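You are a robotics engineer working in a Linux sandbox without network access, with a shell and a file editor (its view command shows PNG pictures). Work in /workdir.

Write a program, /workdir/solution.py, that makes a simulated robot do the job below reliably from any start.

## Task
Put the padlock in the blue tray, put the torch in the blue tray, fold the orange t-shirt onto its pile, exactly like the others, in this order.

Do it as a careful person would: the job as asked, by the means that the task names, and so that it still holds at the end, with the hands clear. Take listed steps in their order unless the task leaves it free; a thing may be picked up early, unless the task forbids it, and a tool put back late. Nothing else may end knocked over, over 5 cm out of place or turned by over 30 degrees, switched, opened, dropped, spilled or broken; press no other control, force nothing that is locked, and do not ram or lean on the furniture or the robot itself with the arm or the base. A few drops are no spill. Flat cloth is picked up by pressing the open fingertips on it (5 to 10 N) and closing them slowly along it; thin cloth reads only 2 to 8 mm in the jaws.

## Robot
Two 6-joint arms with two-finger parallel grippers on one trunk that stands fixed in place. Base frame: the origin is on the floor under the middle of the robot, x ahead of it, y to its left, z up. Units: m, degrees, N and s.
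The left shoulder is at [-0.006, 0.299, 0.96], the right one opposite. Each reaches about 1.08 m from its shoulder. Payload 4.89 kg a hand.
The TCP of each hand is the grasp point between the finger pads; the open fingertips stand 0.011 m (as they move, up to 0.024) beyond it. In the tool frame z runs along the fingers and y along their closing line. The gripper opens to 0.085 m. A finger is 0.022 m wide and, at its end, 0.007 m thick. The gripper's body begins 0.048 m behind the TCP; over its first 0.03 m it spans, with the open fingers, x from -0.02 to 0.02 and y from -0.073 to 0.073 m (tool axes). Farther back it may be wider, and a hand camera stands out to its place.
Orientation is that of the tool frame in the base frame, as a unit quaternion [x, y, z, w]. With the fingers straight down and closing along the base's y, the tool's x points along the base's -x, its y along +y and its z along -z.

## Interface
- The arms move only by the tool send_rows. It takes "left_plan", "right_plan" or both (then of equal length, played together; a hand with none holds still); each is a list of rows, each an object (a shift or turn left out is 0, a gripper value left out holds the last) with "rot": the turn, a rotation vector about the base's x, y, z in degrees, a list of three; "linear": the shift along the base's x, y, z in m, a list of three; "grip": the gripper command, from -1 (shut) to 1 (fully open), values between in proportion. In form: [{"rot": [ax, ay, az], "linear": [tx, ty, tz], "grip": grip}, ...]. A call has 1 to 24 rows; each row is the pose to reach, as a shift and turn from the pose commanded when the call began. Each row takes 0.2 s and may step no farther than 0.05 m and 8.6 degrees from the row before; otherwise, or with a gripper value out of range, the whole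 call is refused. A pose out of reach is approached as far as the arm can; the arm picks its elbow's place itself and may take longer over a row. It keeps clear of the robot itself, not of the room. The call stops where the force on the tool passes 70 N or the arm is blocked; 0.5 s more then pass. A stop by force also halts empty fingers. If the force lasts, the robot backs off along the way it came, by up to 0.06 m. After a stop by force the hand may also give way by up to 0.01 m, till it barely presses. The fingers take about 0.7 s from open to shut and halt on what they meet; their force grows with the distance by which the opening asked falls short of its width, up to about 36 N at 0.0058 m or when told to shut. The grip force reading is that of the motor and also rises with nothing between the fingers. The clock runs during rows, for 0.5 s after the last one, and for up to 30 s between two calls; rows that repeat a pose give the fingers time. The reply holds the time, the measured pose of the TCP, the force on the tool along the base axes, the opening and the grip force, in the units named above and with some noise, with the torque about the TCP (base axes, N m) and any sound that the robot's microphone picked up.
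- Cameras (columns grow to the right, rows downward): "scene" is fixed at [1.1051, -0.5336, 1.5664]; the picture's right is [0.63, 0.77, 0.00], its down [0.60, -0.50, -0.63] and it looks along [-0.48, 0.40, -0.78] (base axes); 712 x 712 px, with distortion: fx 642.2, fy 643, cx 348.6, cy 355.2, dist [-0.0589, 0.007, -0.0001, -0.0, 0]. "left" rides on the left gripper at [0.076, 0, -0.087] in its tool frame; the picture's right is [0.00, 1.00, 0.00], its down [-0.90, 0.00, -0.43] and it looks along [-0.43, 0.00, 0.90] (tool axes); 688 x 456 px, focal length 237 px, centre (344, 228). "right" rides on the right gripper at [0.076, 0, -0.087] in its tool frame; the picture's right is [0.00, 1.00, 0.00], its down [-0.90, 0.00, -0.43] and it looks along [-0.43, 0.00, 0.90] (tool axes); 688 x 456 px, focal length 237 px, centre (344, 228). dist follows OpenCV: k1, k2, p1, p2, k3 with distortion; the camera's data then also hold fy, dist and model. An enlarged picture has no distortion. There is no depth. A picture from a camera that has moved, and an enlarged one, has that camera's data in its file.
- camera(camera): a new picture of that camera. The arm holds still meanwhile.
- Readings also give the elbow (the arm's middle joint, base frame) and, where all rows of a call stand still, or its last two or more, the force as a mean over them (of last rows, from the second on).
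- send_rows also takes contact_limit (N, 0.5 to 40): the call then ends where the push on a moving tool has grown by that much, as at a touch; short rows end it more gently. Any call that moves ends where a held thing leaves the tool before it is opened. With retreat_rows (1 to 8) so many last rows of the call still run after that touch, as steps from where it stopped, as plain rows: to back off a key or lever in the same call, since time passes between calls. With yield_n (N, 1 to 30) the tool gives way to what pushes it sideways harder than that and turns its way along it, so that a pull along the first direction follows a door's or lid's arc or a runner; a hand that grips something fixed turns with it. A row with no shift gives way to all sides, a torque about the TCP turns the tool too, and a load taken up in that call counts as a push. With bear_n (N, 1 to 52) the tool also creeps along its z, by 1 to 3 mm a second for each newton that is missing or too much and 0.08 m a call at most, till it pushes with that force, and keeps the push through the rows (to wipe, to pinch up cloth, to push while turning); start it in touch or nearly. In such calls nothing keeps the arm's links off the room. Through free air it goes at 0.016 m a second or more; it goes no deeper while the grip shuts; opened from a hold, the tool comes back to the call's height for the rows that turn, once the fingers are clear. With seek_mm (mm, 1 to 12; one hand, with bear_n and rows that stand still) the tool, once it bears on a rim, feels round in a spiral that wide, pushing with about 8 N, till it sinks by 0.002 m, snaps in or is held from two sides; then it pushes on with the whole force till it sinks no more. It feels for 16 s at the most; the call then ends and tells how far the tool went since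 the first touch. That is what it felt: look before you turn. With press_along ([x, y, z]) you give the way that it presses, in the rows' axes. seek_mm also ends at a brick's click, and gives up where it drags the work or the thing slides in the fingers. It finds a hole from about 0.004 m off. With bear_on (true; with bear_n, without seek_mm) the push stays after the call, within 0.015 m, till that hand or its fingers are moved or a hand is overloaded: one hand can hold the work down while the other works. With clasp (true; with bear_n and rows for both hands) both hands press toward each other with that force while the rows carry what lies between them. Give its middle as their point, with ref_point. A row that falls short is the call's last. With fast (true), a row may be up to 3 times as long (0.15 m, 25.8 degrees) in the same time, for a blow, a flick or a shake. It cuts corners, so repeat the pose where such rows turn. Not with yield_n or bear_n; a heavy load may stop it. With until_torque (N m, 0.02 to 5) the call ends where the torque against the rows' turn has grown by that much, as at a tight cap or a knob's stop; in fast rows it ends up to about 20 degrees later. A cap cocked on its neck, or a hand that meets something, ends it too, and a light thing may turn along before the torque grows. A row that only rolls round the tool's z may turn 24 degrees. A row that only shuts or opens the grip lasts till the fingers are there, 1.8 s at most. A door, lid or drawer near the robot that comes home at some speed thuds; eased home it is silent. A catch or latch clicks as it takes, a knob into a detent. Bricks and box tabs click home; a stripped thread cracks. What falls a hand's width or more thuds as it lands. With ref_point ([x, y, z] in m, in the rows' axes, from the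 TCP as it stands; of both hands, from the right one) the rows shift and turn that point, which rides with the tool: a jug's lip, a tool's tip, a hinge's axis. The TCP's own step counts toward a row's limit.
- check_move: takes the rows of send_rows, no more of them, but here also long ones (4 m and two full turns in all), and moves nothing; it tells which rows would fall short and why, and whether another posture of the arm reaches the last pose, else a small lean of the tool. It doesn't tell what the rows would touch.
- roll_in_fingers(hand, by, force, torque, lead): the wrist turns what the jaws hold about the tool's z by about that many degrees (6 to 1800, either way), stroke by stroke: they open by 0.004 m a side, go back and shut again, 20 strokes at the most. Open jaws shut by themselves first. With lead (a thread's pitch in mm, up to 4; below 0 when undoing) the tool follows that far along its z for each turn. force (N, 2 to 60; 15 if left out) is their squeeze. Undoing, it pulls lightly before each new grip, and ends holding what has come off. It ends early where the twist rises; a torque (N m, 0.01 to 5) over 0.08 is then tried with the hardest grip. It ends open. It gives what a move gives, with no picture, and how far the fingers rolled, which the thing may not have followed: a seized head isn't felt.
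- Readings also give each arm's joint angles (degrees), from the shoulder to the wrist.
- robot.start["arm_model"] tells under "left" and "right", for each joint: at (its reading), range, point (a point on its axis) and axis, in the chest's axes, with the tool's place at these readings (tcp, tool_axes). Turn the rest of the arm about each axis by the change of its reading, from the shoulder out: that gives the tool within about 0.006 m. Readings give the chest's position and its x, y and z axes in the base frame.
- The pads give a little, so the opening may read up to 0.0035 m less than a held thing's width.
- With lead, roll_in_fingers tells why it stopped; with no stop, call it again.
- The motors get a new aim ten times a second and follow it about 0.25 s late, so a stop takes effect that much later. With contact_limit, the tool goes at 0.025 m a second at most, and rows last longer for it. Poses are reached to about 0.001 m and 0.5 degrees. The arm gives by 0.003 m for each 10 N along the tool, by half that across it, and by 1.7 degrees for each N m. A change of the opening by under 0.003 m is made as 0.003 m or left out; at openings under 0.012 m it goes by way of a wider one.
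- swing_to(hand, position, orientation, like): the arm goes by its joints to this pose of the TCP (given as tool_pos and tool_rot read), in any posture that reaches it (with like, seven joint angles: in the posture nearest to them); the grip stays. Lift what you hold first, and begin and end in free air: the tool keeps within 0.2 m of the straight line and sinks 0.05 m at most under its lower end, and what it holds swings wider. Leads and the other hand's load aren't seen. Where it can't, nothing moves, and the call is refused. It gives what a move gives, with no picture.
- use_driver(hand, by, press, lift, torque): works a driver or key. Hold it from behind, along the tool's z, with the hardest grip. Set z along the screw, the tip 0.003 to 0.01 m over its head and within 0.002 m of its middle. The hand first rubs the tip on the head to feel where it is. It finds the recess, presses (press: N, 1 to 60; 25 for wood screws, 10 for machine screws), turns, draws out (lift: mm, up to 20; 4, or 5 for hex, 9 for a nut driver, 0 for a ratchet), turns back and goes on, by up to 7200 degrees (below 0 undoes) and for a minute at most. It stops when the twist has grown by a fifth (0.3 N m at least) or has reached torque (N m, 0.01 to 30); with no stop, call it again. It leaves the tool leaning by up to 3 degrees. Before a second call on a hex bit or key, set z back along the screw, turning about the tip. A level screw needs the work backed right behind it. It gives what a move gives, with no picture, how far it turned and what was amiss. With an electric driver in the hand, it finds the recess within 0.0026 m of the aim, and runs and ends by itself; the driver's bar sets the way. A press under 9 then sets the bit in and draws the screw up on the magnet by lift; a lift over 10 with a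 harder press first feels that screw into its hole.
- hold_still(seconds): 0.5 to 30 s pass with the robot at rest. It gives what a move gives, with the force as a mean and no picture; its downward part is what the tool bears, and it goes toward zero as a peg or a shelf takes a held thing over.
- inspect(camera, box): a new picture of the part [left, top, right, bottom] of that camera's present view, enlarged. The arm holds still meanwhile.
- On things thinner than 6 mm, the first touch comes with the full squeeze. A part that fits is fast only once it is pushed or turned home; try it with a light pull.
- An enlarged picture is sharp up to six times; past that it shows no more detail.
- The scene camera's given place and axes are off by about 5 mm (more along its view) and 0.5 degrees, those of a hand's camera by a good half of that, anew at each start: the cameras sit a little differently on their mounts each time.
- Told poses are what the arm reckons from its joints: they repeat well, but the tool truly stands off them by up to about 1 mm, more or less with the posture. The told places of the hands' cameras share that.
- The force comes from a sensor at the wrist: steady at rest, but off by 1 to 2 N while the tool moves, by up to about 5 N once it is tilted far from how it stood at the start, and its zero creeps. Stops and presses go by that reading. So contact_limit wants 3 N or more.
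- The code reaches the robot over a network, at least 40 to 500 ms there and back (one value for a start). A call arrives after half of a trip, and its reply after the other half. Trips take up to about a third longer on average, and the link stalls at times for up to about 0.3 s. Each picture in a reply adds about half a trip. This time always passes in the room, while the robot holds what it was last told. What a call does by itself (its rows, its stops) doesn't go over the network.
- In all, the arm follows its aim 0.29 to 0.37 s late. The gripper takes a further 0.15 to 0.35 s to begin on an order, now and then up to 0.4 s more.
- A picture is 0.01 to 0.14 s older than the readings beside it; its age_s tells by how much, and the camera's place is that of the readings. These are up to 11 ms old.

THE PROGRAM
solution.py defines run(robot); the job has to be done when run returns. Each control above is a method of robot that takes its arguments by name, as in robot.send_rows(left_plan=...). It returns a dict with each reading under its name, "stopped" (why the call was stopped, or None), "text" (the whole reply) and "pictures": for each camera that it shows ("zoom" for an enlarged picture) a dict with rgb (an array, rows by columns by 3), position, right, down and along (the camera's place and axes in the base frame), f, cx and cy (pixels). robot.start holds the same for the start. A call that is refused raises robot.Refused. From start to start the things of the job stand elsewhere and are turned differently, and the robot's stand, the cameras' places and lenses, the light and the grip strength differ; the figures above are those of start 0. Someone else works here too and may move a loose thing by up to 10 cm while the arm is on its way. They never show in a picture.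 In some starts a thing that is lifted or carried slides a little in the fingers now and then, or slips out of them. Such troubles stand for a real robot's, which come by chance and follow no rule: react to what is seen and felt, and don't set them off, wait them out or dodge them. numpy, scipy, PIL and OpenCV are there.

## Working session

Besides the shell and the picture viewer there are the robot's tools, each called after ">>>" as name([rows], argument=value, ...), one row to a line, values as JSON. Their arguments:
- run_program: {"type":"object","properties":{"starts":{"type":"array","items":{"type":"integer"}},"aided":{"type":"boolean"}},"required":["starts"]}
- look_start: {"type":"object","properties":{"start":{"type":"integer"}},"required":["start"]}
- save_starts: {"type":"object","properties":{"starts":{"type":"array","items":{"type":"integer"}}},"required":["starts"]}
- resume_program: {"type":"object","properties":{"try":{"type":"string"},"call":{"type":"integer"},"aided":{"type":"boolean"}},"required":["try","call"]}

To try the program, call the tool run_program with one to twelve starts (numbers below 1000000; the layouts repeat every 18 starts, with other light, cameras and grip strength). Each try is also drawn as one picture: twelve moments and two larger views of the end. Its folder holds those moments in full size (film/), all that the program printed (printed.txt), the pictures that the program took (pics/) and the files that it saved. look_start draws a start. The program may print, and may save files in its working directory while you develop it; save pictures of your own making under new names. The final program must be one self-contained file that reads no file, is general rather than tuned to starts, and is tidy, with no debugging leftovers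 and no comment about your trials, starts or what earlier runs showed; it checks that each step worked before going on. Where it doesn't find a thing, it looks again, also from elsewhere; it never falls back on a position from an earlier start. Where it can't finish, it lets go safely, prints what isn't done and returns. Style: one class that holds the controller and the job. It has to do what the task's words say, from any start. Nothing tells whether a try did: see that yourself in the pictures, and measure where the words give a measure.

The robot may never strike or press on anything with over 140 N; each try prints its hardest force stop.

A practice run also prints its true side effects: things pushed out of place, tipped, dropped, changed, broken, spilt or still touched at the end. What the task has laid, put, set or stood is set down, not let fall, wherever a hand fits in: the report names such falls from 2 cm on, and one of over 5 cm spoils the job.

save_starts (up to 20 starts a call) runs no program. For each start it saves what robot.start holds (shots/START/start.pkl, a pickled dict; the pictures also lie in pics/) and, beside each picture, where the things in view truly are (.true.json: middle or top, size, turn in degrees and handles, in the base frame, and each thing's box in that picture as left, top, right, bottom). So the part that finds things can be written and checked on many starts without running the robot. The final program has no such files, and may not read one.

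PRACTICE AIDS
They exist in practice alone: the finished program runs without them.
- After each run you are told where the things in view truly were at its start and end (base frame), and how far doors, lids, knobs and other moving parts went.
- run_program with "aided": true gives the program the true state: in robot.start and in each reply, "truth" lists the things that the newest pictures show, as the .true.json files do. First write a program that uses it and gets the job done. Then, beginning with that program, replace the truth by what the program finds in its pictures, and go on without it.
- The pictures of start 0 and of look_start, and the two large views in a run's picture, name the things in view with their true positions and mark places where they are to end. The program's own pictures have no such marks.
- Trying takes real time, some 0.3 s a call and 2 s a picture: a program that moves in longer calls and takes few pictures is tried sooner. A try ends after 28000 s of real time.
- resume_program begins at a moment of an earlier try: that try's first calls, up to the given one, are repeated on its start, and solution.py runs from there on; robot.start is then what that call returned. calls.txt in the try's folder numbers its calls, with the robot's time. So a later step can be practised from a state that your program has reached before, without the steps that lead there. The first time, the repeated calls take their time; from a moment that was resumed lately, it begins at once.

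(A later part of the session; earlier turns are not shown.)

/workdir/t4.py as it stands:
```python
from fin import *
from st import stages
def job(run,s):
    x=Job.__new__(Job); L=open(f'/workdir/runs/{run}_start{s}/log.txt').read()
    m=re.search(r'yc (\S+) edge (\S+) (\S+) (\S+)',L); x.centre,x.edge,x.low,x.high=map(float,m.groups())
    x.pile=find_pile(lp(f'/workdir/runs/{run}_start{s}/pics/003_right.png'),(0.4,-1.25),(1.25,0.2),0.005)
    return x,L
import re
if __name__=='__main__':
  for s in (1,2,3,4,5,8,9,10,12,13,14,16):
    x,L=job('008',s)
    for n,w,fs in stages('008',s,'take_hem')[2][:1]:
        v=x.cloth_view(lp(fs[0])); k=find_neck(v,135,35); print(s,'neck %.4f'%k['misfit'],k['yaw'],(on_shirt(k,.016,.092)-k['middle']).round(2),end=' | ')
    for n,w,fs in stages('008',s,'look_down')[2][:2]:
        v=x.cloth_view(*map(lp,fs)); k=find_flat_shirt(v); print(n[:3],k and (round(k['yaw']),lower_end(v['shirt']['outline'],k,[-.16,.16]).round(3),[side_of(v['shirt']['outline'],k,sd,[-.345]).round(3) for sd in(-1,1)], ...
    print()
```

>>> run_program(starts=[234,235,236,237,238,239,240,242,244,246,247,250])

```text
start 234: the program ran to its end; ended at 405 s after 180 calls; force stops 0; side effects: crew tray was pushed out of place; picture: runs/015_start234/film.png
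truly, at the start (base frame, m): padlock middle [0.725, -0.042, 0.749], turned -107.0 degrees; blue tray inside top [0.87, 0.0, 0.744], turned -90.0 degrees; torch middle [0.843, -0.181, 0.754], turned -125.0 degrees; orange t-shirt middle [0.901, -0.423, 0.781], its own corners (two of the hem, then the upper outer ends) [[0.783, -0.343, 0.742], [0.907, -0.405, 0.741], [0.797, -0.472, 0.743], [0.857, -0.328, 0.741]], the middle of its top edge [1.033, -0.471, 0.749], 13% lying open
truly, at the end (base frame, m): padlock middle [0.873, 0.274, 0.753], turned -90.0 degrees; blue tray inside top [0.871, 0.241, 0.744], turned -90.0 degrees; torch middle [0.869, 0.208, 0.758], turned -90.0 degrees; orange t-shirt middle [0.788, -0.396, 0.761], its own corners (two of the hem, then the upper outer ends) [[0.768, -0.575, 0.76], [0.756, -0.487, 0.805], [0.787, -0.318, 0.782], [0.596, -0.231, 0.74]], the middle of its top edge [0.872, -0.197, 0.762], 30% lying open
timeout

start 235: the program ran to its end; ended at 413 s after 177 calls; force stops 0; side effects: crew tray was pushed out of place; crew pile was pushed out of place; crew tee is still touched; picture: runs/015_start235/film.png
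truly, at the start (base frame, m): padlock middle [0.566, 0.148, 0.749], turned -159.0 degrees; blue tray inside top [0.77, 0.3, 0.744], turned -90.0 degrees; torch middle [0.607, 0.275, 0.754], turned 115.0 degrees; orange t-shirt middle [0.8, -0.106, 0.781], its own corners (two of the hem, then the upper outer ends) [[0.691, -0.014, 0.742], [0.807, -0.089, 0.741], [0.692, -0.145, 0.743], [0.765, -0.006, 0.741]], the middle of its top edge [0.927, -0.166, 0.749], 13% lying open; blue tray middle [0.77, 0.3, 0.757], turned -90.0 degrees; folded orange t-shirt middle [0.764, -0.564, 0.769], turned -68.0 degrees; folded orange t-shirt middle [0.768, -0.575, 0.749], turned -71.0 degrees
truly, at the end (base frame, m): padlock middle [0.773, 0.574, 0.753], turned -90.0 degrees; blue tray inside top [0.77, 0.541, 0.744], turned -90.0 degrees; torch middle [0.771, 0.508, 0.758], turned 90.0 degrees; orange t-shirt middle [0.483, -0.059, 1.146], its own corners (two of the hem, then the upper outer ends) [[0.526, 0.171, 0.916], [0.484, 0.309, 1.33], [0.475, -0.121, 0.968], [0.475, -0.199, 1.1]], the middle of its top edge [0.48, -0.306, 1.298], 19% lying open
timeout

start 236: the program ran to its end; ended at 430 s after 159 calls; force stops 0; side effects: crew tray was pushed out of place; crew tee is still touched; picture: runs/015_start236/film.png
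truly, at the start (base frame, m): padlock middle [0.595, 0.281, 0.749], turned -47.0 degrees; blue tray inside top [0.77, 0.2, 0.744], turned -90.0 degrees; torch middle [0.712, 0.032, 0.754], turned -24.0 degrees; orange t-shirt middle [0.809, -0.181, 0.781], its own corners (two of the hem, then the upper outer ends) [[0.687, -0.105, 0.742], [0.813, -0.163, 0.741], [0.706, -0.234, 0.743], [0.761, -0.087, 0.741]], the middle of its top edge [0.942, -0.224, 0.749], 13% lying open; blue tray middle [0.77, 0.2, 0.757], turned -90.0 degrees
truly, at the end (base frame, m): padlock middle [0.768, 0.479, 0.753], turned -90.0 degrees; blue tray inside top [0.77, 0.443, 0.744], turned -90.0 degrees; torch middle [0.767, 0.413, 0.758], turned -90.0 degrees; orange t-shirt middle [0.845, 0.046, 0.767], its own corners (two of the hem, then the upper outer ends) [[0.926, 0.32, 0.923], [0.909, -0.045, 0.756], [0.704, -0.247, 0.743], [0.763, 0.124, 0.741]], the middle of its top edge [0.601, 0.024, 0.742], 44% lying open; blue tray middle [0.77, 0.443, 0.757], turned -90.0 degrees; carton of work gloves middle [1.18, 0.37, 0.795], turned -85.0 degrees
timeout

start 237: the program ran to its end; ended at 362 s after 155 calls; force stops 0; side effects: none; picture: runs/015_start237/film.png
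truly, at the start (base frame, m): padlock middle [0.617, 0.096, 0.749], turned 162.0 degrees; blue tray inside top [0.72, 0.25, 0.744], turned -90.0 degrees; torch middle [0.599, 0.362, 0.754], turned 121.0 degrees; orange t-shirt middle [0.678, -0.18, 0.781], its own corners (two of the hem, then the upper outer ends) [[0.542, -0.137, 0.742], [0.678, -0.162, 0.741], [0.592, -0.257, 0.743], [0.608, -0.102, 0.741]], the middle of its top edge [0.818, -0.188, 0.749], 13% lying open; blue tray middle [0.72, 0.25, 0.757], turned -90.0 degrees
truly, at the end (base frame, m): padlock middle [0.719, 0.282, 0.753], turned 90.0 degrees; blue tray inside top [0.719, 0.249, 0.744], turned -90.0 degrees; torch middle [0.72, 0.216, 0.758], turned 90.0 degrees; orange t-shirt middle [0.769, -0.606, 0.794], its own corners (two of the hem, then the upper outer ends) [[0.872, -0.657, 0.781], [0.929, -0.687, 0.781], [0.814, -0.571, 0.804], [0.807, -0.646, 0.78]], the middle of its top edge [0.949, -0.615, 0.784], 27% lying open
fold error 0.0165
ended at 361.3

start 238: the program ran to its end; ended at 417 s after 177 calls; force stops 0; side effects: crew pile was pushed out of place; crew tray was pushed out of place; crew tee is still touched; picture: runs/015_start238/film.png
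truly, at the start (base frame, m): padlock middle [0.689, 0.217, 0.749], turned -103.0 degrees; blue tray inside top [0.82, 0.15, 0.744], turned -90.0 degrees; torch middle [0.624, 0.13, 0.754], turned 106.0 degrees; orange t-shirt middle [0.863, -0.338, 0.781], its own corners (two of the hem, then the upper outer ends) [[0.737, -0.271, 0.742], [0.866, -0.32, 0.741], [0.765, -0.399, 0.743], [0.808, -0.248, 0.741]], the middle of its top edge [0.999, -0.371, 0.749], 13% lying open; blue tray middle [0.82, 0.15, 0.757], turned -90.0 degrees
truly, at the end (base frame, m): padlock middle [0.821, 0.418, 0.753], turned -90.0 degrees; blue tray inside top [0.82, 0.385, 0.744], turned -90.0 degrees; torch middle [0.82, 0.351, 0.758], turned 90.0 degrees; orange t-shirt middle [0.719, -0.289, 0.795], its own corners (two of the hem, then the upper outer ends) [[0.816, -0.32, 0.781], [0.871, -0.346, 0.781], [0.756, -0.244, 0.8], [0.775, -0.309, 0.78]], the middle of its top edge [0.892, -0.286, 0.784], 25% lying open; folded orange t-shirt middle [0.738, -0.29, 0.769], turned -91.0 degrees; folded orange t-shirt middle [0.743, -0.3, 0.749], turned -94.0 degrees
timeout

start 239: the program ran to its end; ended at 409 s after 173 calls; force stops 0; side effects: crew tray was pushed out of place; crew pile was pushed out of place; crew tee is still touched; picture: runs/015_start239/film.png
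truly, at the start (base frame, m): padlock middle [0.571, 0.218, 0.749], turned -58.0 degrees; blue tray inside top [0.72, 0.25, 0.744], turned -90.0 degrees; torch middle [0.554, 0.056, 0.754], turned -94.0 degrees; orange t-shirt middle [0.771, -0.252, 0.781], its own corners (two of the hem, then the upper outer ends) [[0.628, -0.257, 0.742], [0.765, -0.235, 0.741], [0.716, -0.353, 0.743], [0.679, -0.201, 0.741]], the middle of its top edge [0.906, -0.213, 0.749], 13% lying open; blue tray middle [0.72, 0.25, 0.757], turned -90.0 degrees
truly, at the end (base frame, m): padlock middle [0.719, 0.531, 0.753], turned -90.0 degrees; blue tray inside top [0.719, 0.495, 0.744], turned -90.0 degrees; torch middle [0.72, 0.465, 0.758], turned -90.0 degrees; orange t-shirt middle [0.446, -0.04, 1.095], its own corners (two of the hem, then the upper outer ends) [[0.454, 0.285, 1.327], [0.463, 0.289, 0.93], [0.441, -0.145, 0.732], [0.399, -0.276, 1.274]], the middle of its top edge [0.418, -0.314, 1.058], 13% lying open
timeout

start 240: the program ran to its end; ended at 415 s after 180 calls; force stops 0; side effects: crew tray was pushed out of place; crew tee is still touched; picture: runs/015_start240/film.png
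truly, at the start (base frame, m): padlock middle [0.636, -0.076, 0.749], turned 71.0 degrees; blue tray inside top [0.82, 0.15, 0.744], turned -90.0 degrees; torch middle [0.674, 0.257, 0.754], turned -180.0 degrees; orange t-shirt middle [0.823, -0.354, 0.781], its own corners (two of the hem, then the upper outer ends) [[0.698, -0.284, 0.742], [0.827, -0.336, 0.741], [0.724, -0.412, 0.743], [0.77, -0.263, 0.741]], the middle of its top edge [0.959, -0.39, 0.749], 13% lying open; blue tray middle [0.82, 0.15, 0.757], turned -90.0 degrees
truly, at the end (base frame, m): padlock middle [0.819, 0.421, 0.753], turned 90.0 degrees; blue tray inside top [0.82, 0.389, 0.744], turned -90.0 degrees; torch middle [0.821, 0.354, 0.758], turned -90.0 degrees; orange t-shirt middle [0.794, 0.025, 0.839], its own corners (two of the hem, then the upper outer ends) [[1.013, 0.193, 0.767], [0.955, 0.125, 1.196], [0.753, -0.059, 0.753], [0.604, -0.016, 0.741]], the middle of its top edge [0.731, -0.155, 0.742], 26% lying open
timeout

start 242: the program ran to its end; ended at 338 s after 143 calls; force stops 0; side effects: none; picture: runs/015_start242/film.png
truly, at the start (base frame, m): padlock middle [0.558, 0.255, 0.749], turned 131.0 degrees; blue tray inside top [0.72, 0.15, 0.744], turned -90.0 degrees; torch middle [0.503, 0.069, 0.754], turned 50.0 degrees; orange t-shirt middle [0.686, -0.25, 0.781], its own corners (two of the hem, then the upper outer ends) [[0.546, -0.223, 0.742], [0.684, -0.232, 0.741], [0.61, -0.337, 0.743], [0.608, -0.18, 0.741]], the middle of its top edge [0.826, -0.241, 0.749], 13% lying open; blue tray middle [0.72, 0.15, 0.757], turned -90.0 degrees
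truly, at the end (base frame, m): padlock middle [0.72, 0.182, 0.753], turned 91.0 degrees; blue tray inside top [0.721, 0.15, 0.744], turned -89.0 degrees; torch middle [0.72, 0.117, 0.758], turned 91.0 degrees; orange t-shirt middle [0.686, -0.685, 0.792], its own corners (two of the hem, then the upper outer ends) [[0.859, -0.713, 0.781], [0.841, -0.763, 0.787], [0.698, -0.646, 0.791], [0.736, -0.715, 0.78]], the middle of its top edge [0.848, -0.678, 0.791], 26% lying open
fold error 0.0048
ended at 338.2

start 244: the program ran to its end; ended at 308 s after 148 calls; force stops 0; side effects: none; picture: runs/015_start244/film.png
truly, at the start (base frame, m): padlock middle [0.601, 0.542, 0.749], turned -1.0 degrees; blue tray inside top [0.65, 0.294, 0.744], turned 90.0 degrees; torch middle [0.513, 0.304, 0.754], turned -10.0 degrees; orange t-shirt middle [0.771, -0.095, 0.781], its own corners (two of the hem, then the upper outer ends) [[0.659, -0.007, 0.742], [0.778, -0.078, 0.741], [0.664, -0.138, 0.743], [0.734, 0.003, 0.741]], the middle of its top edge [0.9, -0.153, 0.749], 13% lying open; blue tray middle [0.65, 0.294, 0.757], turned 90.0 degrees
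truly, at the end (base frame, m): padlock middle [0.652, 0.321, 0.753], turned -90.0 degrees; blue tray inside top [0.65, 0.29, 0.744], turned 90.0 degrees; torch middle [0.65, 0.254, 0.758], turned -91.0 degrees; orange t-shirt middle [0.788, -0.464, 0.791], its own corners (two of the hem, then the upper outer ends) [[0.954, -0.465, 0.781], [0.935, -0.542, 0.783], [0.813, -0.418, 0.789], [0.834, -0.511, 0.78]], the middle of its top edge [0.958, -0.489, 0.795], 27% lying open
fold error 0.0106
ended at 308.3

start 246: the program ran to its end; ended at 312 s after 158 calls; force stops 0; side effects: none; picture: runs/015_start246/film.png
truly, at the start (base frame, m): padlock middle [0.52, 0.48, 0.749], turned -51.0 degrees; blue tray inside top [0.72, 0.45, 0.744], turned -90.0 degrees; torch middle [0.558, 0.31, 0.754], turned -110.0 degrees; orange t-shirt middle [0.695, 0.035, 0.781], its own corners (two of the hem, then the upper outer ends) [[0.58, 0.119, 0.742], [0.701, 0.053, 0.741], [0.59, -0.011, 0.743], [0.654, 0.132, 0.741]], the middle of its top edge [0.826, -0.017, 0.749], 13% lying open
truly, at the end (base frame, m): padlock middle [0.723, 0.475, 0.753], turned -90.0 degrees; blue tray inside top [0.72, 0.446, 0.744], turned -90.0 degrees; torch middle [0.72, 0.41, 0.758], turned -90.0 degrees; orange t-shirt middle [0.733, -0.528, 0.794], its own corners (two of the hem, then the upper outer ends) [[0.873, -0.481, 0.781], [0.885, -0.511, 0.781], [0.75, -0.473, 0.797], [0.801, -0.533, 0.78]], the middle of its top edge [0.906, -0.471, 0.781], 28% lying open
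fold error 0.0182
ended at 312.2

start 247: the program ran to its end; ended at 439 s after 175 calls; force stops 0; side effects: crew pile was pushed out of place; crew tray was pushed out of place; crew tee is still touched; picture: runs/015_start247/film.png
truly, at the start (base frame, m): padlock middle [0.593, 0.296, 0.749], turned 86.0 degrees; blue tray inside top [0.72, 0.15, 0.744], turned -90.0 degrees; torch middle [0.522, 0.027, 0.754], turned 49.0 degrees; orange t-shirt middle [0.791, -0.339, 0.781], its own corners (two of the hem, then the upper outer ends) [[0.673, -0.26, 0.742], [0.797, -0.321, 0.741], [0.688, -0.389, 0.743], [0.746, -0.244, 0.741]], the middle of its top edge [0.924, -0.386, 0.749], 13% lying open; blue tray middle [0.72, 0.15, 0.757], turned -90.0 degrees
truly, at the end (base frame, m): padlock middle [0.718, 0.429, 0.753], turned 91.0 degrees; blue tray inside top [0.719, 0.394, 0.744], turned -90.0 degrees; torch middle [0.721, 0.362, 0.758], turned 90.0 degrees; orange t-shirt middle [0.668, -0.191, 0.875], its own corners (two of the hem, then the upper outer ends) [[0.663, 0.143, 0.745], [0.631, -0.206, 0.742], [0.646, -0.358, 1.195], [0.648, -0.062, 0.741]], the middle of its top edge [0.643, -0.347, 0.917], 20% lying open; blue tray middle [0.719, 0.394, 0.757], turned -90.0 degrees
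timeout

start 250: the program ran to its end; ended at 447 s after 190 calls; force stops 0; side effects: crew pile was pushed out of place; crew tray was pushed out of place; crew tee is still touched; picture: runs/015_start250/film.png
truly, at the start (base frame, m): padlock middle [0.776, 0.66, 0.749], turned -14.0 degrees; blue tray inside top [0.87, 0.5, 0.744], turned -90.0 degrees; torch middle [0.676, 0.597, 0.754], turned 118.0 degrees; orange t-shirt middle [0.881, 0.082, 0.781], its own corners (two of the hem, then the upper outer ends) [[0.738, 0.086, 0.742], [0.876, 0.1, 0.741], [0.82, -0.016, 0.743], [0.792, 0.138, 0.741]], the middle of its top edge [1.018, 0.113, 0.749], 13% lying open
truly, at the end (base frame, m): padlock middle [0.87, 0.782, 0.753], turned -90.0 degrees; blue tray inside top [0.87, 0.745, 0.744], turned -90.0 degrees; torch middle [0.87, 0.715, 0.758], turned 90.0 degrees; orange t-shirt middle [0.821, -0.262, 0.915], its own corners (two of the hem, then the upper outer ends) [[0.801, 0.069, 0.742], [0.74, -0.096, 0.742], [0.787, -0.419, 1.04], [0.824, -0.353, 0.795]], the middle of its top edge [0.825, -0.336, 1.177], 19% lying open
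timeout
```

```bash
cd /workdir; cat ev.py; python3 ev.py 015 | cut -c1-1300
```

```text
"""ev.py run starts...: compact event list"""
import sys,re,glob
SKIP=('haul','haul_pair','pinch','guide','let_go','stretch','look_closely','carry','pick_up','set_down','slide_pile','slide_tray','look_at_pile','take_lowest','take_tip','look_down','move_tray','search')
for s in sys.argv[2:] or sorted(d.split('start')[1] for d in glob.glob(f'/workdir/runs/{sys.argv[1]}_start*')):
    L=open(f'/workdir/runs/{sys.argv[1]}_start{s}/log.txt').read().split('\n'); out=[]; last=''; t=0
    for l in L:
        m=re.match(r'\[ *(\d+)\] t=(\S+) (\S+)',l)
        if m:
            t=float(m.group(2)); w=[a for a in m.group(3).split('<') if a not in SKIP]
            w=w[0] if w else m.group(3).split('<')[-1]
            if w!=last and w not in('spread','fold_onto_pile','survey','lay_again','lay_afresh'): out.append(f'{w}@{t:.0f}'.replace('take_','').replace('put_in_tray','tray').replace('lay_by_',''))
            last=w
        elif l.startswith('   pic'):
            if 'spread' in l and 'look_down' in l and 'left' in l: out.append('p'+l.split()[1][:3])
        elif '!!' in l and 'as much as was asked' not in l: out.append('!!'+re.sub(r'approached as far as the arm can|the commanded pose.*','',l[9:])[:100])
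        elif l.startswith('SETBACK'): out.append('**'+l[8:]+'**')
        elif l.startswith(('HALF','ERROR')): out.append(l[:70])
    print(s,' '.join(out),'\n')
234 tray@4 **the torch did not come between the jaws** make_room@58 p074 heap@79 ends@88 p099 two@134 side@143 p108 two@153 side@162 p117 two@171 side@180 p126 two@190 side@199 p135 two@209 side@218 p143 two@227 side@236 p152 ends@253 p171 ends@300 p189 ends@346 p210 ends@396 

235 tray@5 make_room@48 move_pile@66 p068 heap@80 ends@89 !!'stopped in row 8 (right hand): the held thing left the tool;  **the shirt slipped out of the jaws** put_down@105 p085 ends@120 p101 ends@152 p116 ends@183 p136 two@223 side@233 p145 two@242 side@251 p153 two@260 side@269 p161 ends@285 p180 two@325 shoulder@335 side@357 p195 two@367 side@376 p203 ends@392 

236 tray@6 make_room@65 p063 heap@92 ends@102 p089 two@152 side@163 p098 two@174 side@185 p107 two@196 side@206 p116 two@218 side@228 p124 fold_in_half@236 !!'stopped in row 5 (right hand): the held thing left the tool;  **the shirt slipped out of the jaws** put_down@246 make_room@258 p137 heap@266 ends@276 p159 ends@334 p173 ends@369 p191 two@414 shoulder@425 

237 tray@7 make_room@64 move_pile@82 p070 heap@99 ends@110 p094 two@160 side@170 p104 two@181 side@191 p113 two@202 side@212 p121 two@223 side@232 p130 fold_in_half@240 measure_half@254 HALF [0.7106, -0.0507] -89.1 0.025 0.3533 move_pile@262 fold_line@278 lay_on_pile@284 fold_error@299 ERROR 0.0165 [0.6575000000000001, -0.3774999999999998] -10.5 put_down@303 put_back@305 move_pile@308 put_back@339 

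238 tray@4 make_room@48 move_pile@64 p067 heap@79 ends@88 p092 two@133 shoulder@143 side@164 p109 two@173 side@182 p118 two@191 side@200 p126 two@208 side@218 p134 two@226 side@235 p143 two@244 side@253 p151 ends@270 p170 two@311 shoulder@322 side@343 p185 two@352 side@362 p193 fold_in_half@367 measure_half@381 HALF [0.7815, -0.069] -90.3 0.0302 0.3577 move_pile@387 fold_line@403 lay_on_pile@408 

239 tray@4 make_room@48 move_pile@63 p067 heap@77 ends@87 p092 two@133 shoulder@143 side@166 p109 two@175 side@184 p118 two@193 side@203 p127 two@212 side@221 p135 two@230 side@240 p143 two@249 side@259 p152 ends@273 p173 ends@324 p191 two@363 side@373 p199 two@383 side@393 p207 two@402 

240 tray@5 make_room@49 p060 heap@68 ends@78 p085 two@121 side@131 p094 two@140 side@149 p103 two@158 side@167 p112 two@176 side@185 p120 two@194 side@203 p129 ends@219 p148 ends@262 !!'stopped in row 11 (right hand): the held thing left the tool;  p167 two@298 side@308 p175 two@318 side@327 p183 two@337 side@346 p191 two@355 side@364 p198 two@373 side@382 p206 two@391 side@400 p214 ends@415 

242 tray@6 make_room@62 move_pile@84 !!'stopped in row 2 (right hand): the held thing left the tool;  p070 heap@101 ends@110 p095 two@160 side@170 p104 two@181 side@192 p113 two@203 side@213 p122 fold_in_half@221 measure_half@236 HALF [0.7009, -0.0492] -89.1 0.0218 0.3466 move_pile@244 fold_line@263 lay_on_pile@269 fold_error@283 ERROR 0.0048 [0.6700000000000002, -0.3599999999999997] -6.5 put_down@288 put_back@290 move_pile@293 !!'stopped in row 3 (right hand): the held thing left the tool;  !!'stopped in row 3 (right hand): the held thing left the tool;  put_back@315 

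244 tray@4 make_room@52 move_pile@70 !!'stopped in row 2 (right hand): the held thing left the tool;  !!'stopped in row 2 (right hand): the held thing left the tool;  p075 heap@95 ends@104 p099 two@150 shoulder@161 side@184 p116 two@192 side@203 p125 fold_in_half@209 measure_half@224 HALF [0.6864, -0.0557] -90.9 0.0305 0.3496 move_pile@230 !!'stopped in row 2 (right hand): the held thing left the tool;  fold_line@245 lay_on_pile@251 fold_error@265 ERROR 0.0106 [0.6850000000000003, -0.3799999999999997] -12.5 put_down@268 put_back@270 move_pile@272 put_back@290 

246 tray@5 **the torch did not come between the jaws** make_room@63 move_pile@80 p084 heap@95 ends@104 p108 two@151 shoulder@161 side@182 p126 two@191 side@200 p134 fold_in_half@206 measure_half@220 HALF [0.6873, -0.063] -90.8 0.0287 0.3551 move_pile@226 fold_line@240 lay_on_pile@252 fold_error@265 ERROR 0.0182 [0.6450000000000001, -0.32499999999999973] 5.0 put_down@268 put_back@270 move_pile@274 !!'stopped in row 3 (right hand): the held thing left the tool;  put_back@293 

247 tray@4 make_room@53 move_pile@73 p068 heap@89 ends@99 p093 two@147 side@156 p102 two@166 side@176 p111 two@186 side@196 p120 two@205 side@215 p128 two@225 side@235 p137 two@244 side@254 p145 ends@270 p164 two@310 shoulder@321 side@343 p180 ends@359 p198 two@399 side@410 p206 ends@427 

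250 tray@6 **the torch did not come between the jaws** make_room@71 move_pile@89 p085 heap@104 ends@113 p109 two@160 side@170 p118 two@179 side@190 p127 two@199 side@209 p135 two@218 side@227 p144 two@237 side@246 p152 ends@262 p171 ends@309 p189 two@347 side@358 p197 two@368 side@380 p205 two@389 side@398 p213 two@408 side@418 p221 ends@434 
```

```bash
cd /workdir; cat t5.py; cat zz.py; FROM=1 TO=8 python3 t5.py a 'look_down<spread' 015 234 238 239 240
```

```text
"""decision test on saved lays: t5.py name pattern run starts...  (what lay_again would do)"""
from t4 import *
import os
import core
class Dec(Job):
    def take_two(s,v,left,right): s.pts=[left,right]; s.act='two'; return .4
    def take_shoulder(s,w): s.act='HEM'; return .6
    def lay_by_side(s,w): s.act='side' if s.act=='two' else s.act
    def take_tip(s,v,tip,hands=None): s.pts=[tip]; return 'left'
    def lay_by_ends(s,*a): s.act='ends'
def show(x,v,label):
    x.__class__=Dec; x.pts=[]; x.act='fresh'
    k=find_neck(v,0,180); c=find_collar(v['pictures']['right'],k,.025,.745)['contrast']
    f=find_flat_shirt(v,.036); more=''
    if k['misfit']<.005 and abs(wrap(k['yaw']+90))<25:
        g=find_flat_shirt(v,.2) or k; o=v['shirt']['outline']; t,b=ends_of(o,g,(-.15,.15)); more=f"L{(b-t)[0]*1e3:.0f},{(b-t)[1]*1e3:.0f} u{side_of(o,g,1,[-.1])[0]*1e3:.0f}"
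    if f and face_up(v,f): x.act='FLAT'
    elif v['shirt']['area']>.085: x.lay_again(v)
    im=v['rgb'].copy(); im[~v['seen']]//=3
    P=lambda p:tuple(np.rint((p-v['low'])/v['cell'])[::-1].astype(int).tolist())
    for p in x.pts: cv2.circle(im,P(p),6,(0,255,0),-1)
    if k['misfit']<.0048: cv2.line(im,P(k['middle']),P(placed(k,.05)),(0,255,255),3)
    m=P(np.array([x.edge,x.centre])); im=im[20:280,max(0,m[0]-185):m[0]+185][::-1,::-1]
    im=tag(cv2.resize(np.ascontiguousarray(im),None,fx=.7,fy=.7,interpolation=cv2.INTER_AREA),f"{label} {k['misfit']*1e4:.0f} c{c*1e3:.0f} {x.act}")
    cv2.putText(im,more,(4,im.shape[0]-3),0,.45,(255,255,0),1); return im
if __name__=='__main__':
    name,pat,run=sys.argv[1:4]; ims=[]
    for s in sys.argv[4:]:
        x,L=job(run,s); x.pile=dict(x.pile,middle=x.pile['middle']-(0,corners(x.pile)[:,1].max()-x.low))
        for n,w,fs in stages(run,s,pat)[2][int(os.environ.get('FROM',1)):int(os.environ.get('TO',99))]:
            ps=list(map(lp,fs)); v=dict(x.cloth_view(*ps),pictures=dict(right=ps[-1]))
            if 'take_shoulder' in w:
                k=find_neck(v,180,35); im=v['rgb'].copy(); im[~v['seen']]//=3; o=x.within_reach(v,'right')
                P=lambda p:tuple(np.rint((p-v['low'])/v['cell'])[::-1].astype(int).tolist())
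                cv2.circle(im,P(nearest_on(o,on_shirt(k,*BY_NECK)) if k['misfit']<.004 else extreme(o,(-1,.6))),6,(0,255,0),-1)
                m=P(np.array([x.edge,x.centre])); im=im[20:280,max(0,m[0]-185):m[0]+185][::-1,::-1]
                ims.append(tag(cv2.resize(np.ascontiguousarray(im),None,fx=.7,fy=.7,interpolation=cv2.INTER_AREA),f"{s} {n[:3]} {k['misfit']*1e4:.0f} trail"))
            else: ims.append(show(x,v,f'{s} {n[:3]}'))
    sheet(ims,6,name)
"""zz.py name cols run start:pic ...: big plan views of look_down pairs"""
from fin import *
import re
run=sys.argv[3]; ims=[]
for a in sys.argv[4:]:
    s,n=a.split(':'); d=f'runs/{run}_start{s}/'; L=open(d+'log.txt').read()
    c,e=map(float,re.search(r'yc (\S+) edge (\S+)',L).groups())
    fs=[f for f in sorted(glob.glob(d+'pics/*.png')) if int(f.split('/')[-1][:3]) in(int(n),int(n)+1)]
    im=plan(fs,(e-.05,c-.43),(e+.65,c+.43),float(__import__('os').environ.get('CELL',.0017)))
    ims.append(tag(im,f'{s} {n} e{e:.2f}'))
sheet(ims,int(sys.argv[2]),sys.argv[1])
```

View /workdir/view/a.png

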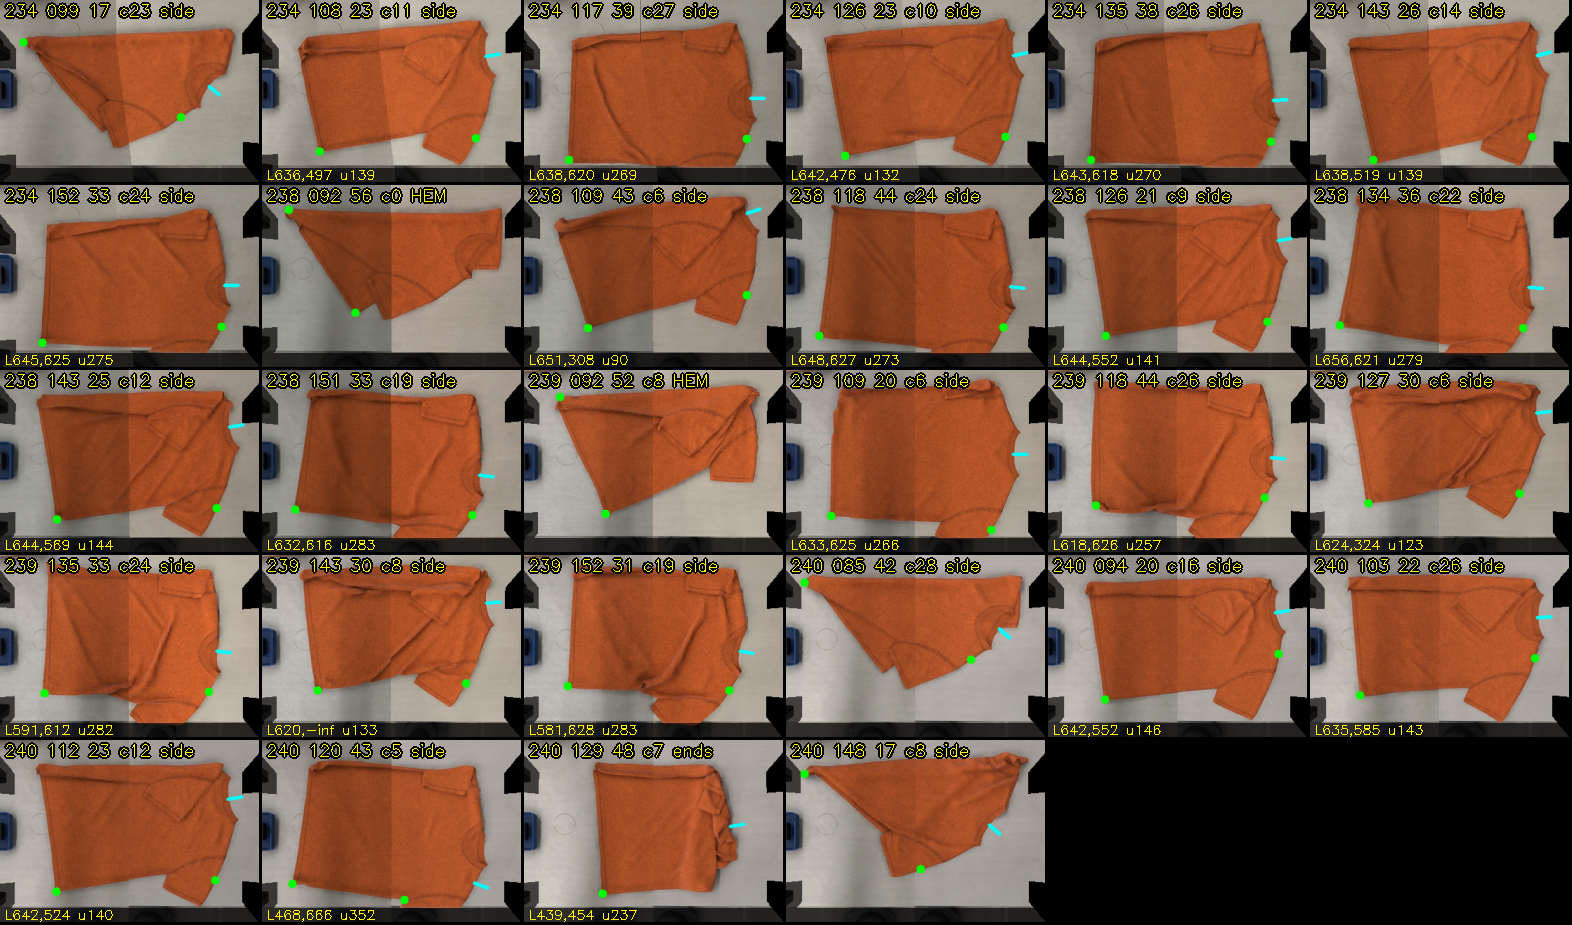

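```bash
cd /workdir; python3 zz.py a 3 015 234:117 234:135 238:118 238:134 238:193 237:130 242:122 244:125 246:134
```

```text
(no output)
```

View /workdir/view/a.png

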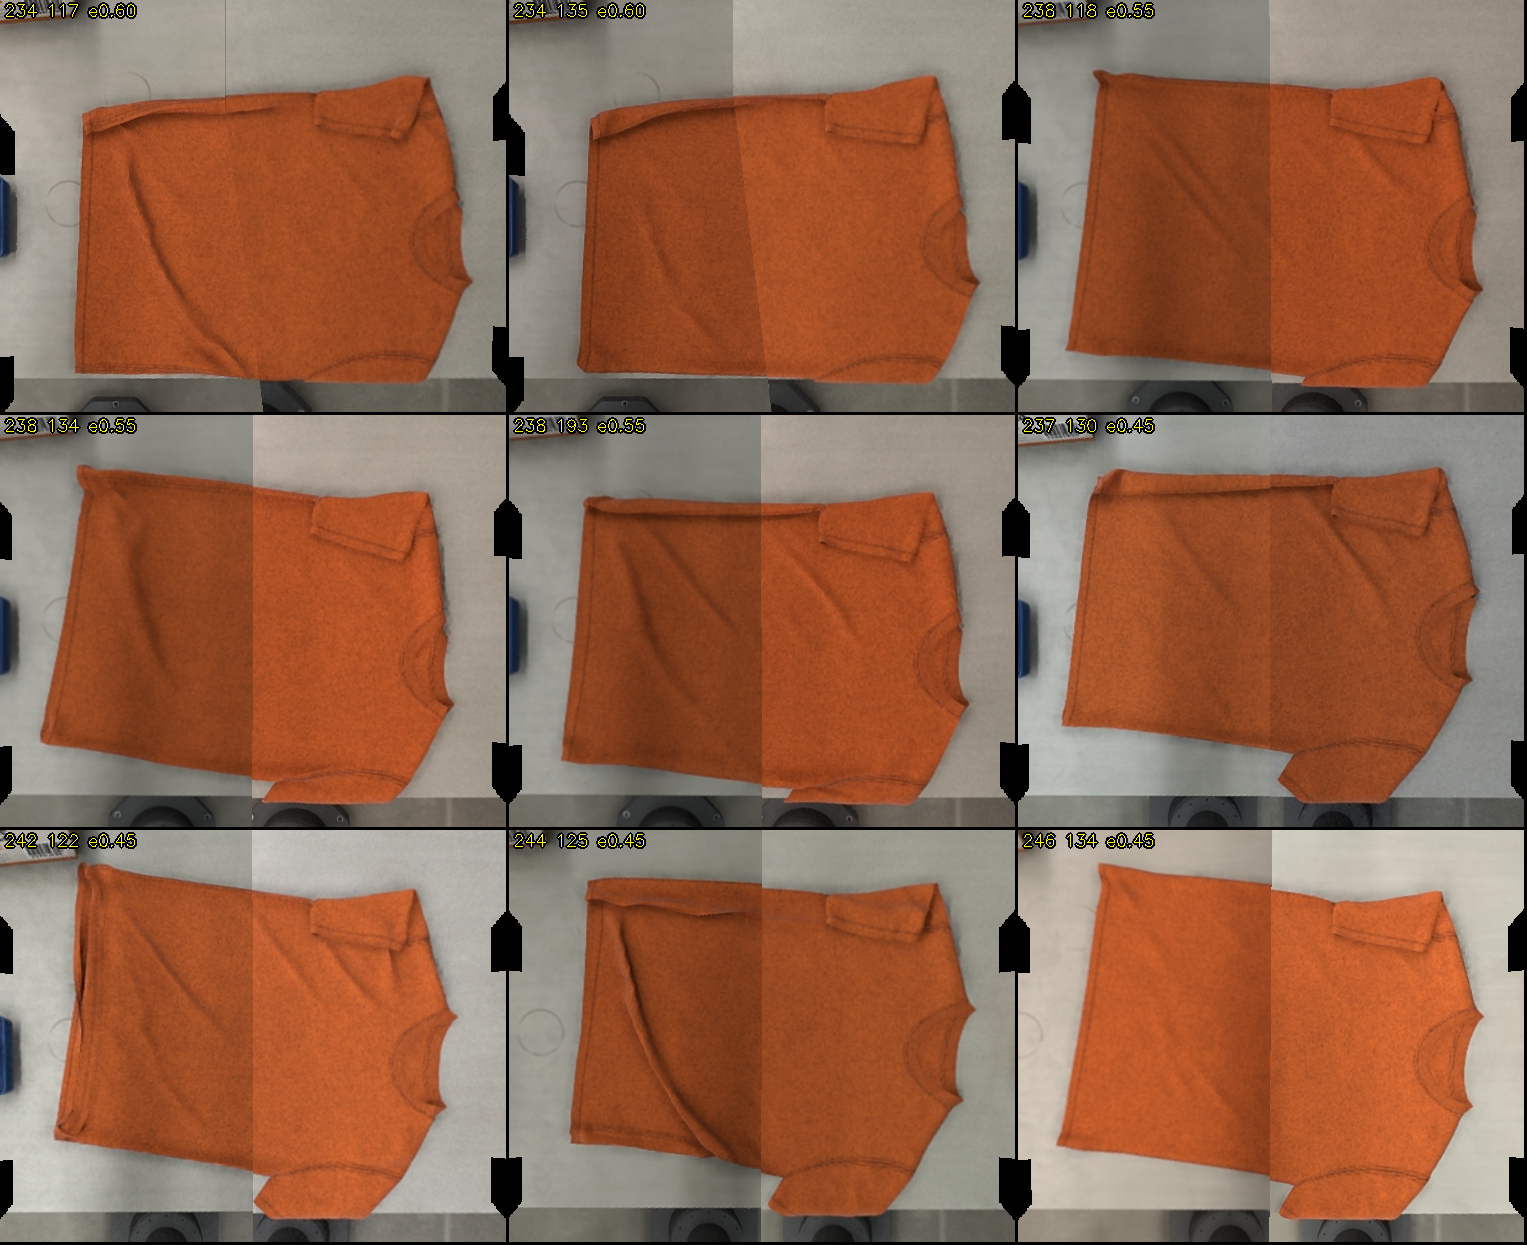

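```bash
cd /workdir; cat fz.py; python3 fz.py a 4 015_237 015_238 015_242 015_244 015_246
```

```text
"""fz.py name cols run_start...: half-fold view and final close view (pile frame, collar up)"""
from fin import *
import re
ims=[]
for rs in sys.argv[3:]:
    run,s=rs.split('_'); L=open(f'runs/{run}_start{s}/log.txt').read(); d=f'runs/{run}_start{s}/pics/'
    H=re.findall(r'pic (\S+_left.png) look_down<measure_half.*\n.*pic (\S+)',L)
    for a,b in H[-1:]:
        m=(lp(d+a)['position'][:2]+lp(d+b)['position'][:2])/2; ims.append(tag(plan([d+a,d+b],m-(.36,.26),m+(.36,.26),.0015),f'{s} {a[:3]}'))
    for k in [m.end() for m in re.finditer('LAID',L)]:
        n=re.findall(r'pic (\S+_right.png)',L[k:])[0]; p=lp(d+n)
        g=re.search(r'ERROR (\S+) (\[.*?\]) (\S+)',L[k:])
        if g: e,m,yaw=g.group(1),np.array(eval(g.group(2))),float(g.group(3))
        else: e,m,yaw='',np.array(eval(re.search(r'(\[.*?\])',L[k:]).group(1))),0
        v=plan_view(p,m-.3,m+.3,.001,.778); im=np.ascontiguousarray(v['rgb'][::-1,::-1])
        im=cv2.warpAffine(im,cv2.getRotationMatrix2D((299.5,299.5),-yaw,1),(600,600))[60:540,110:490].copy()
        ims.append(tag(im,f'{s} {n[:3]} {e}'))
sheet(ims,int(sys.argv[2]),sys.argv[1])
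```

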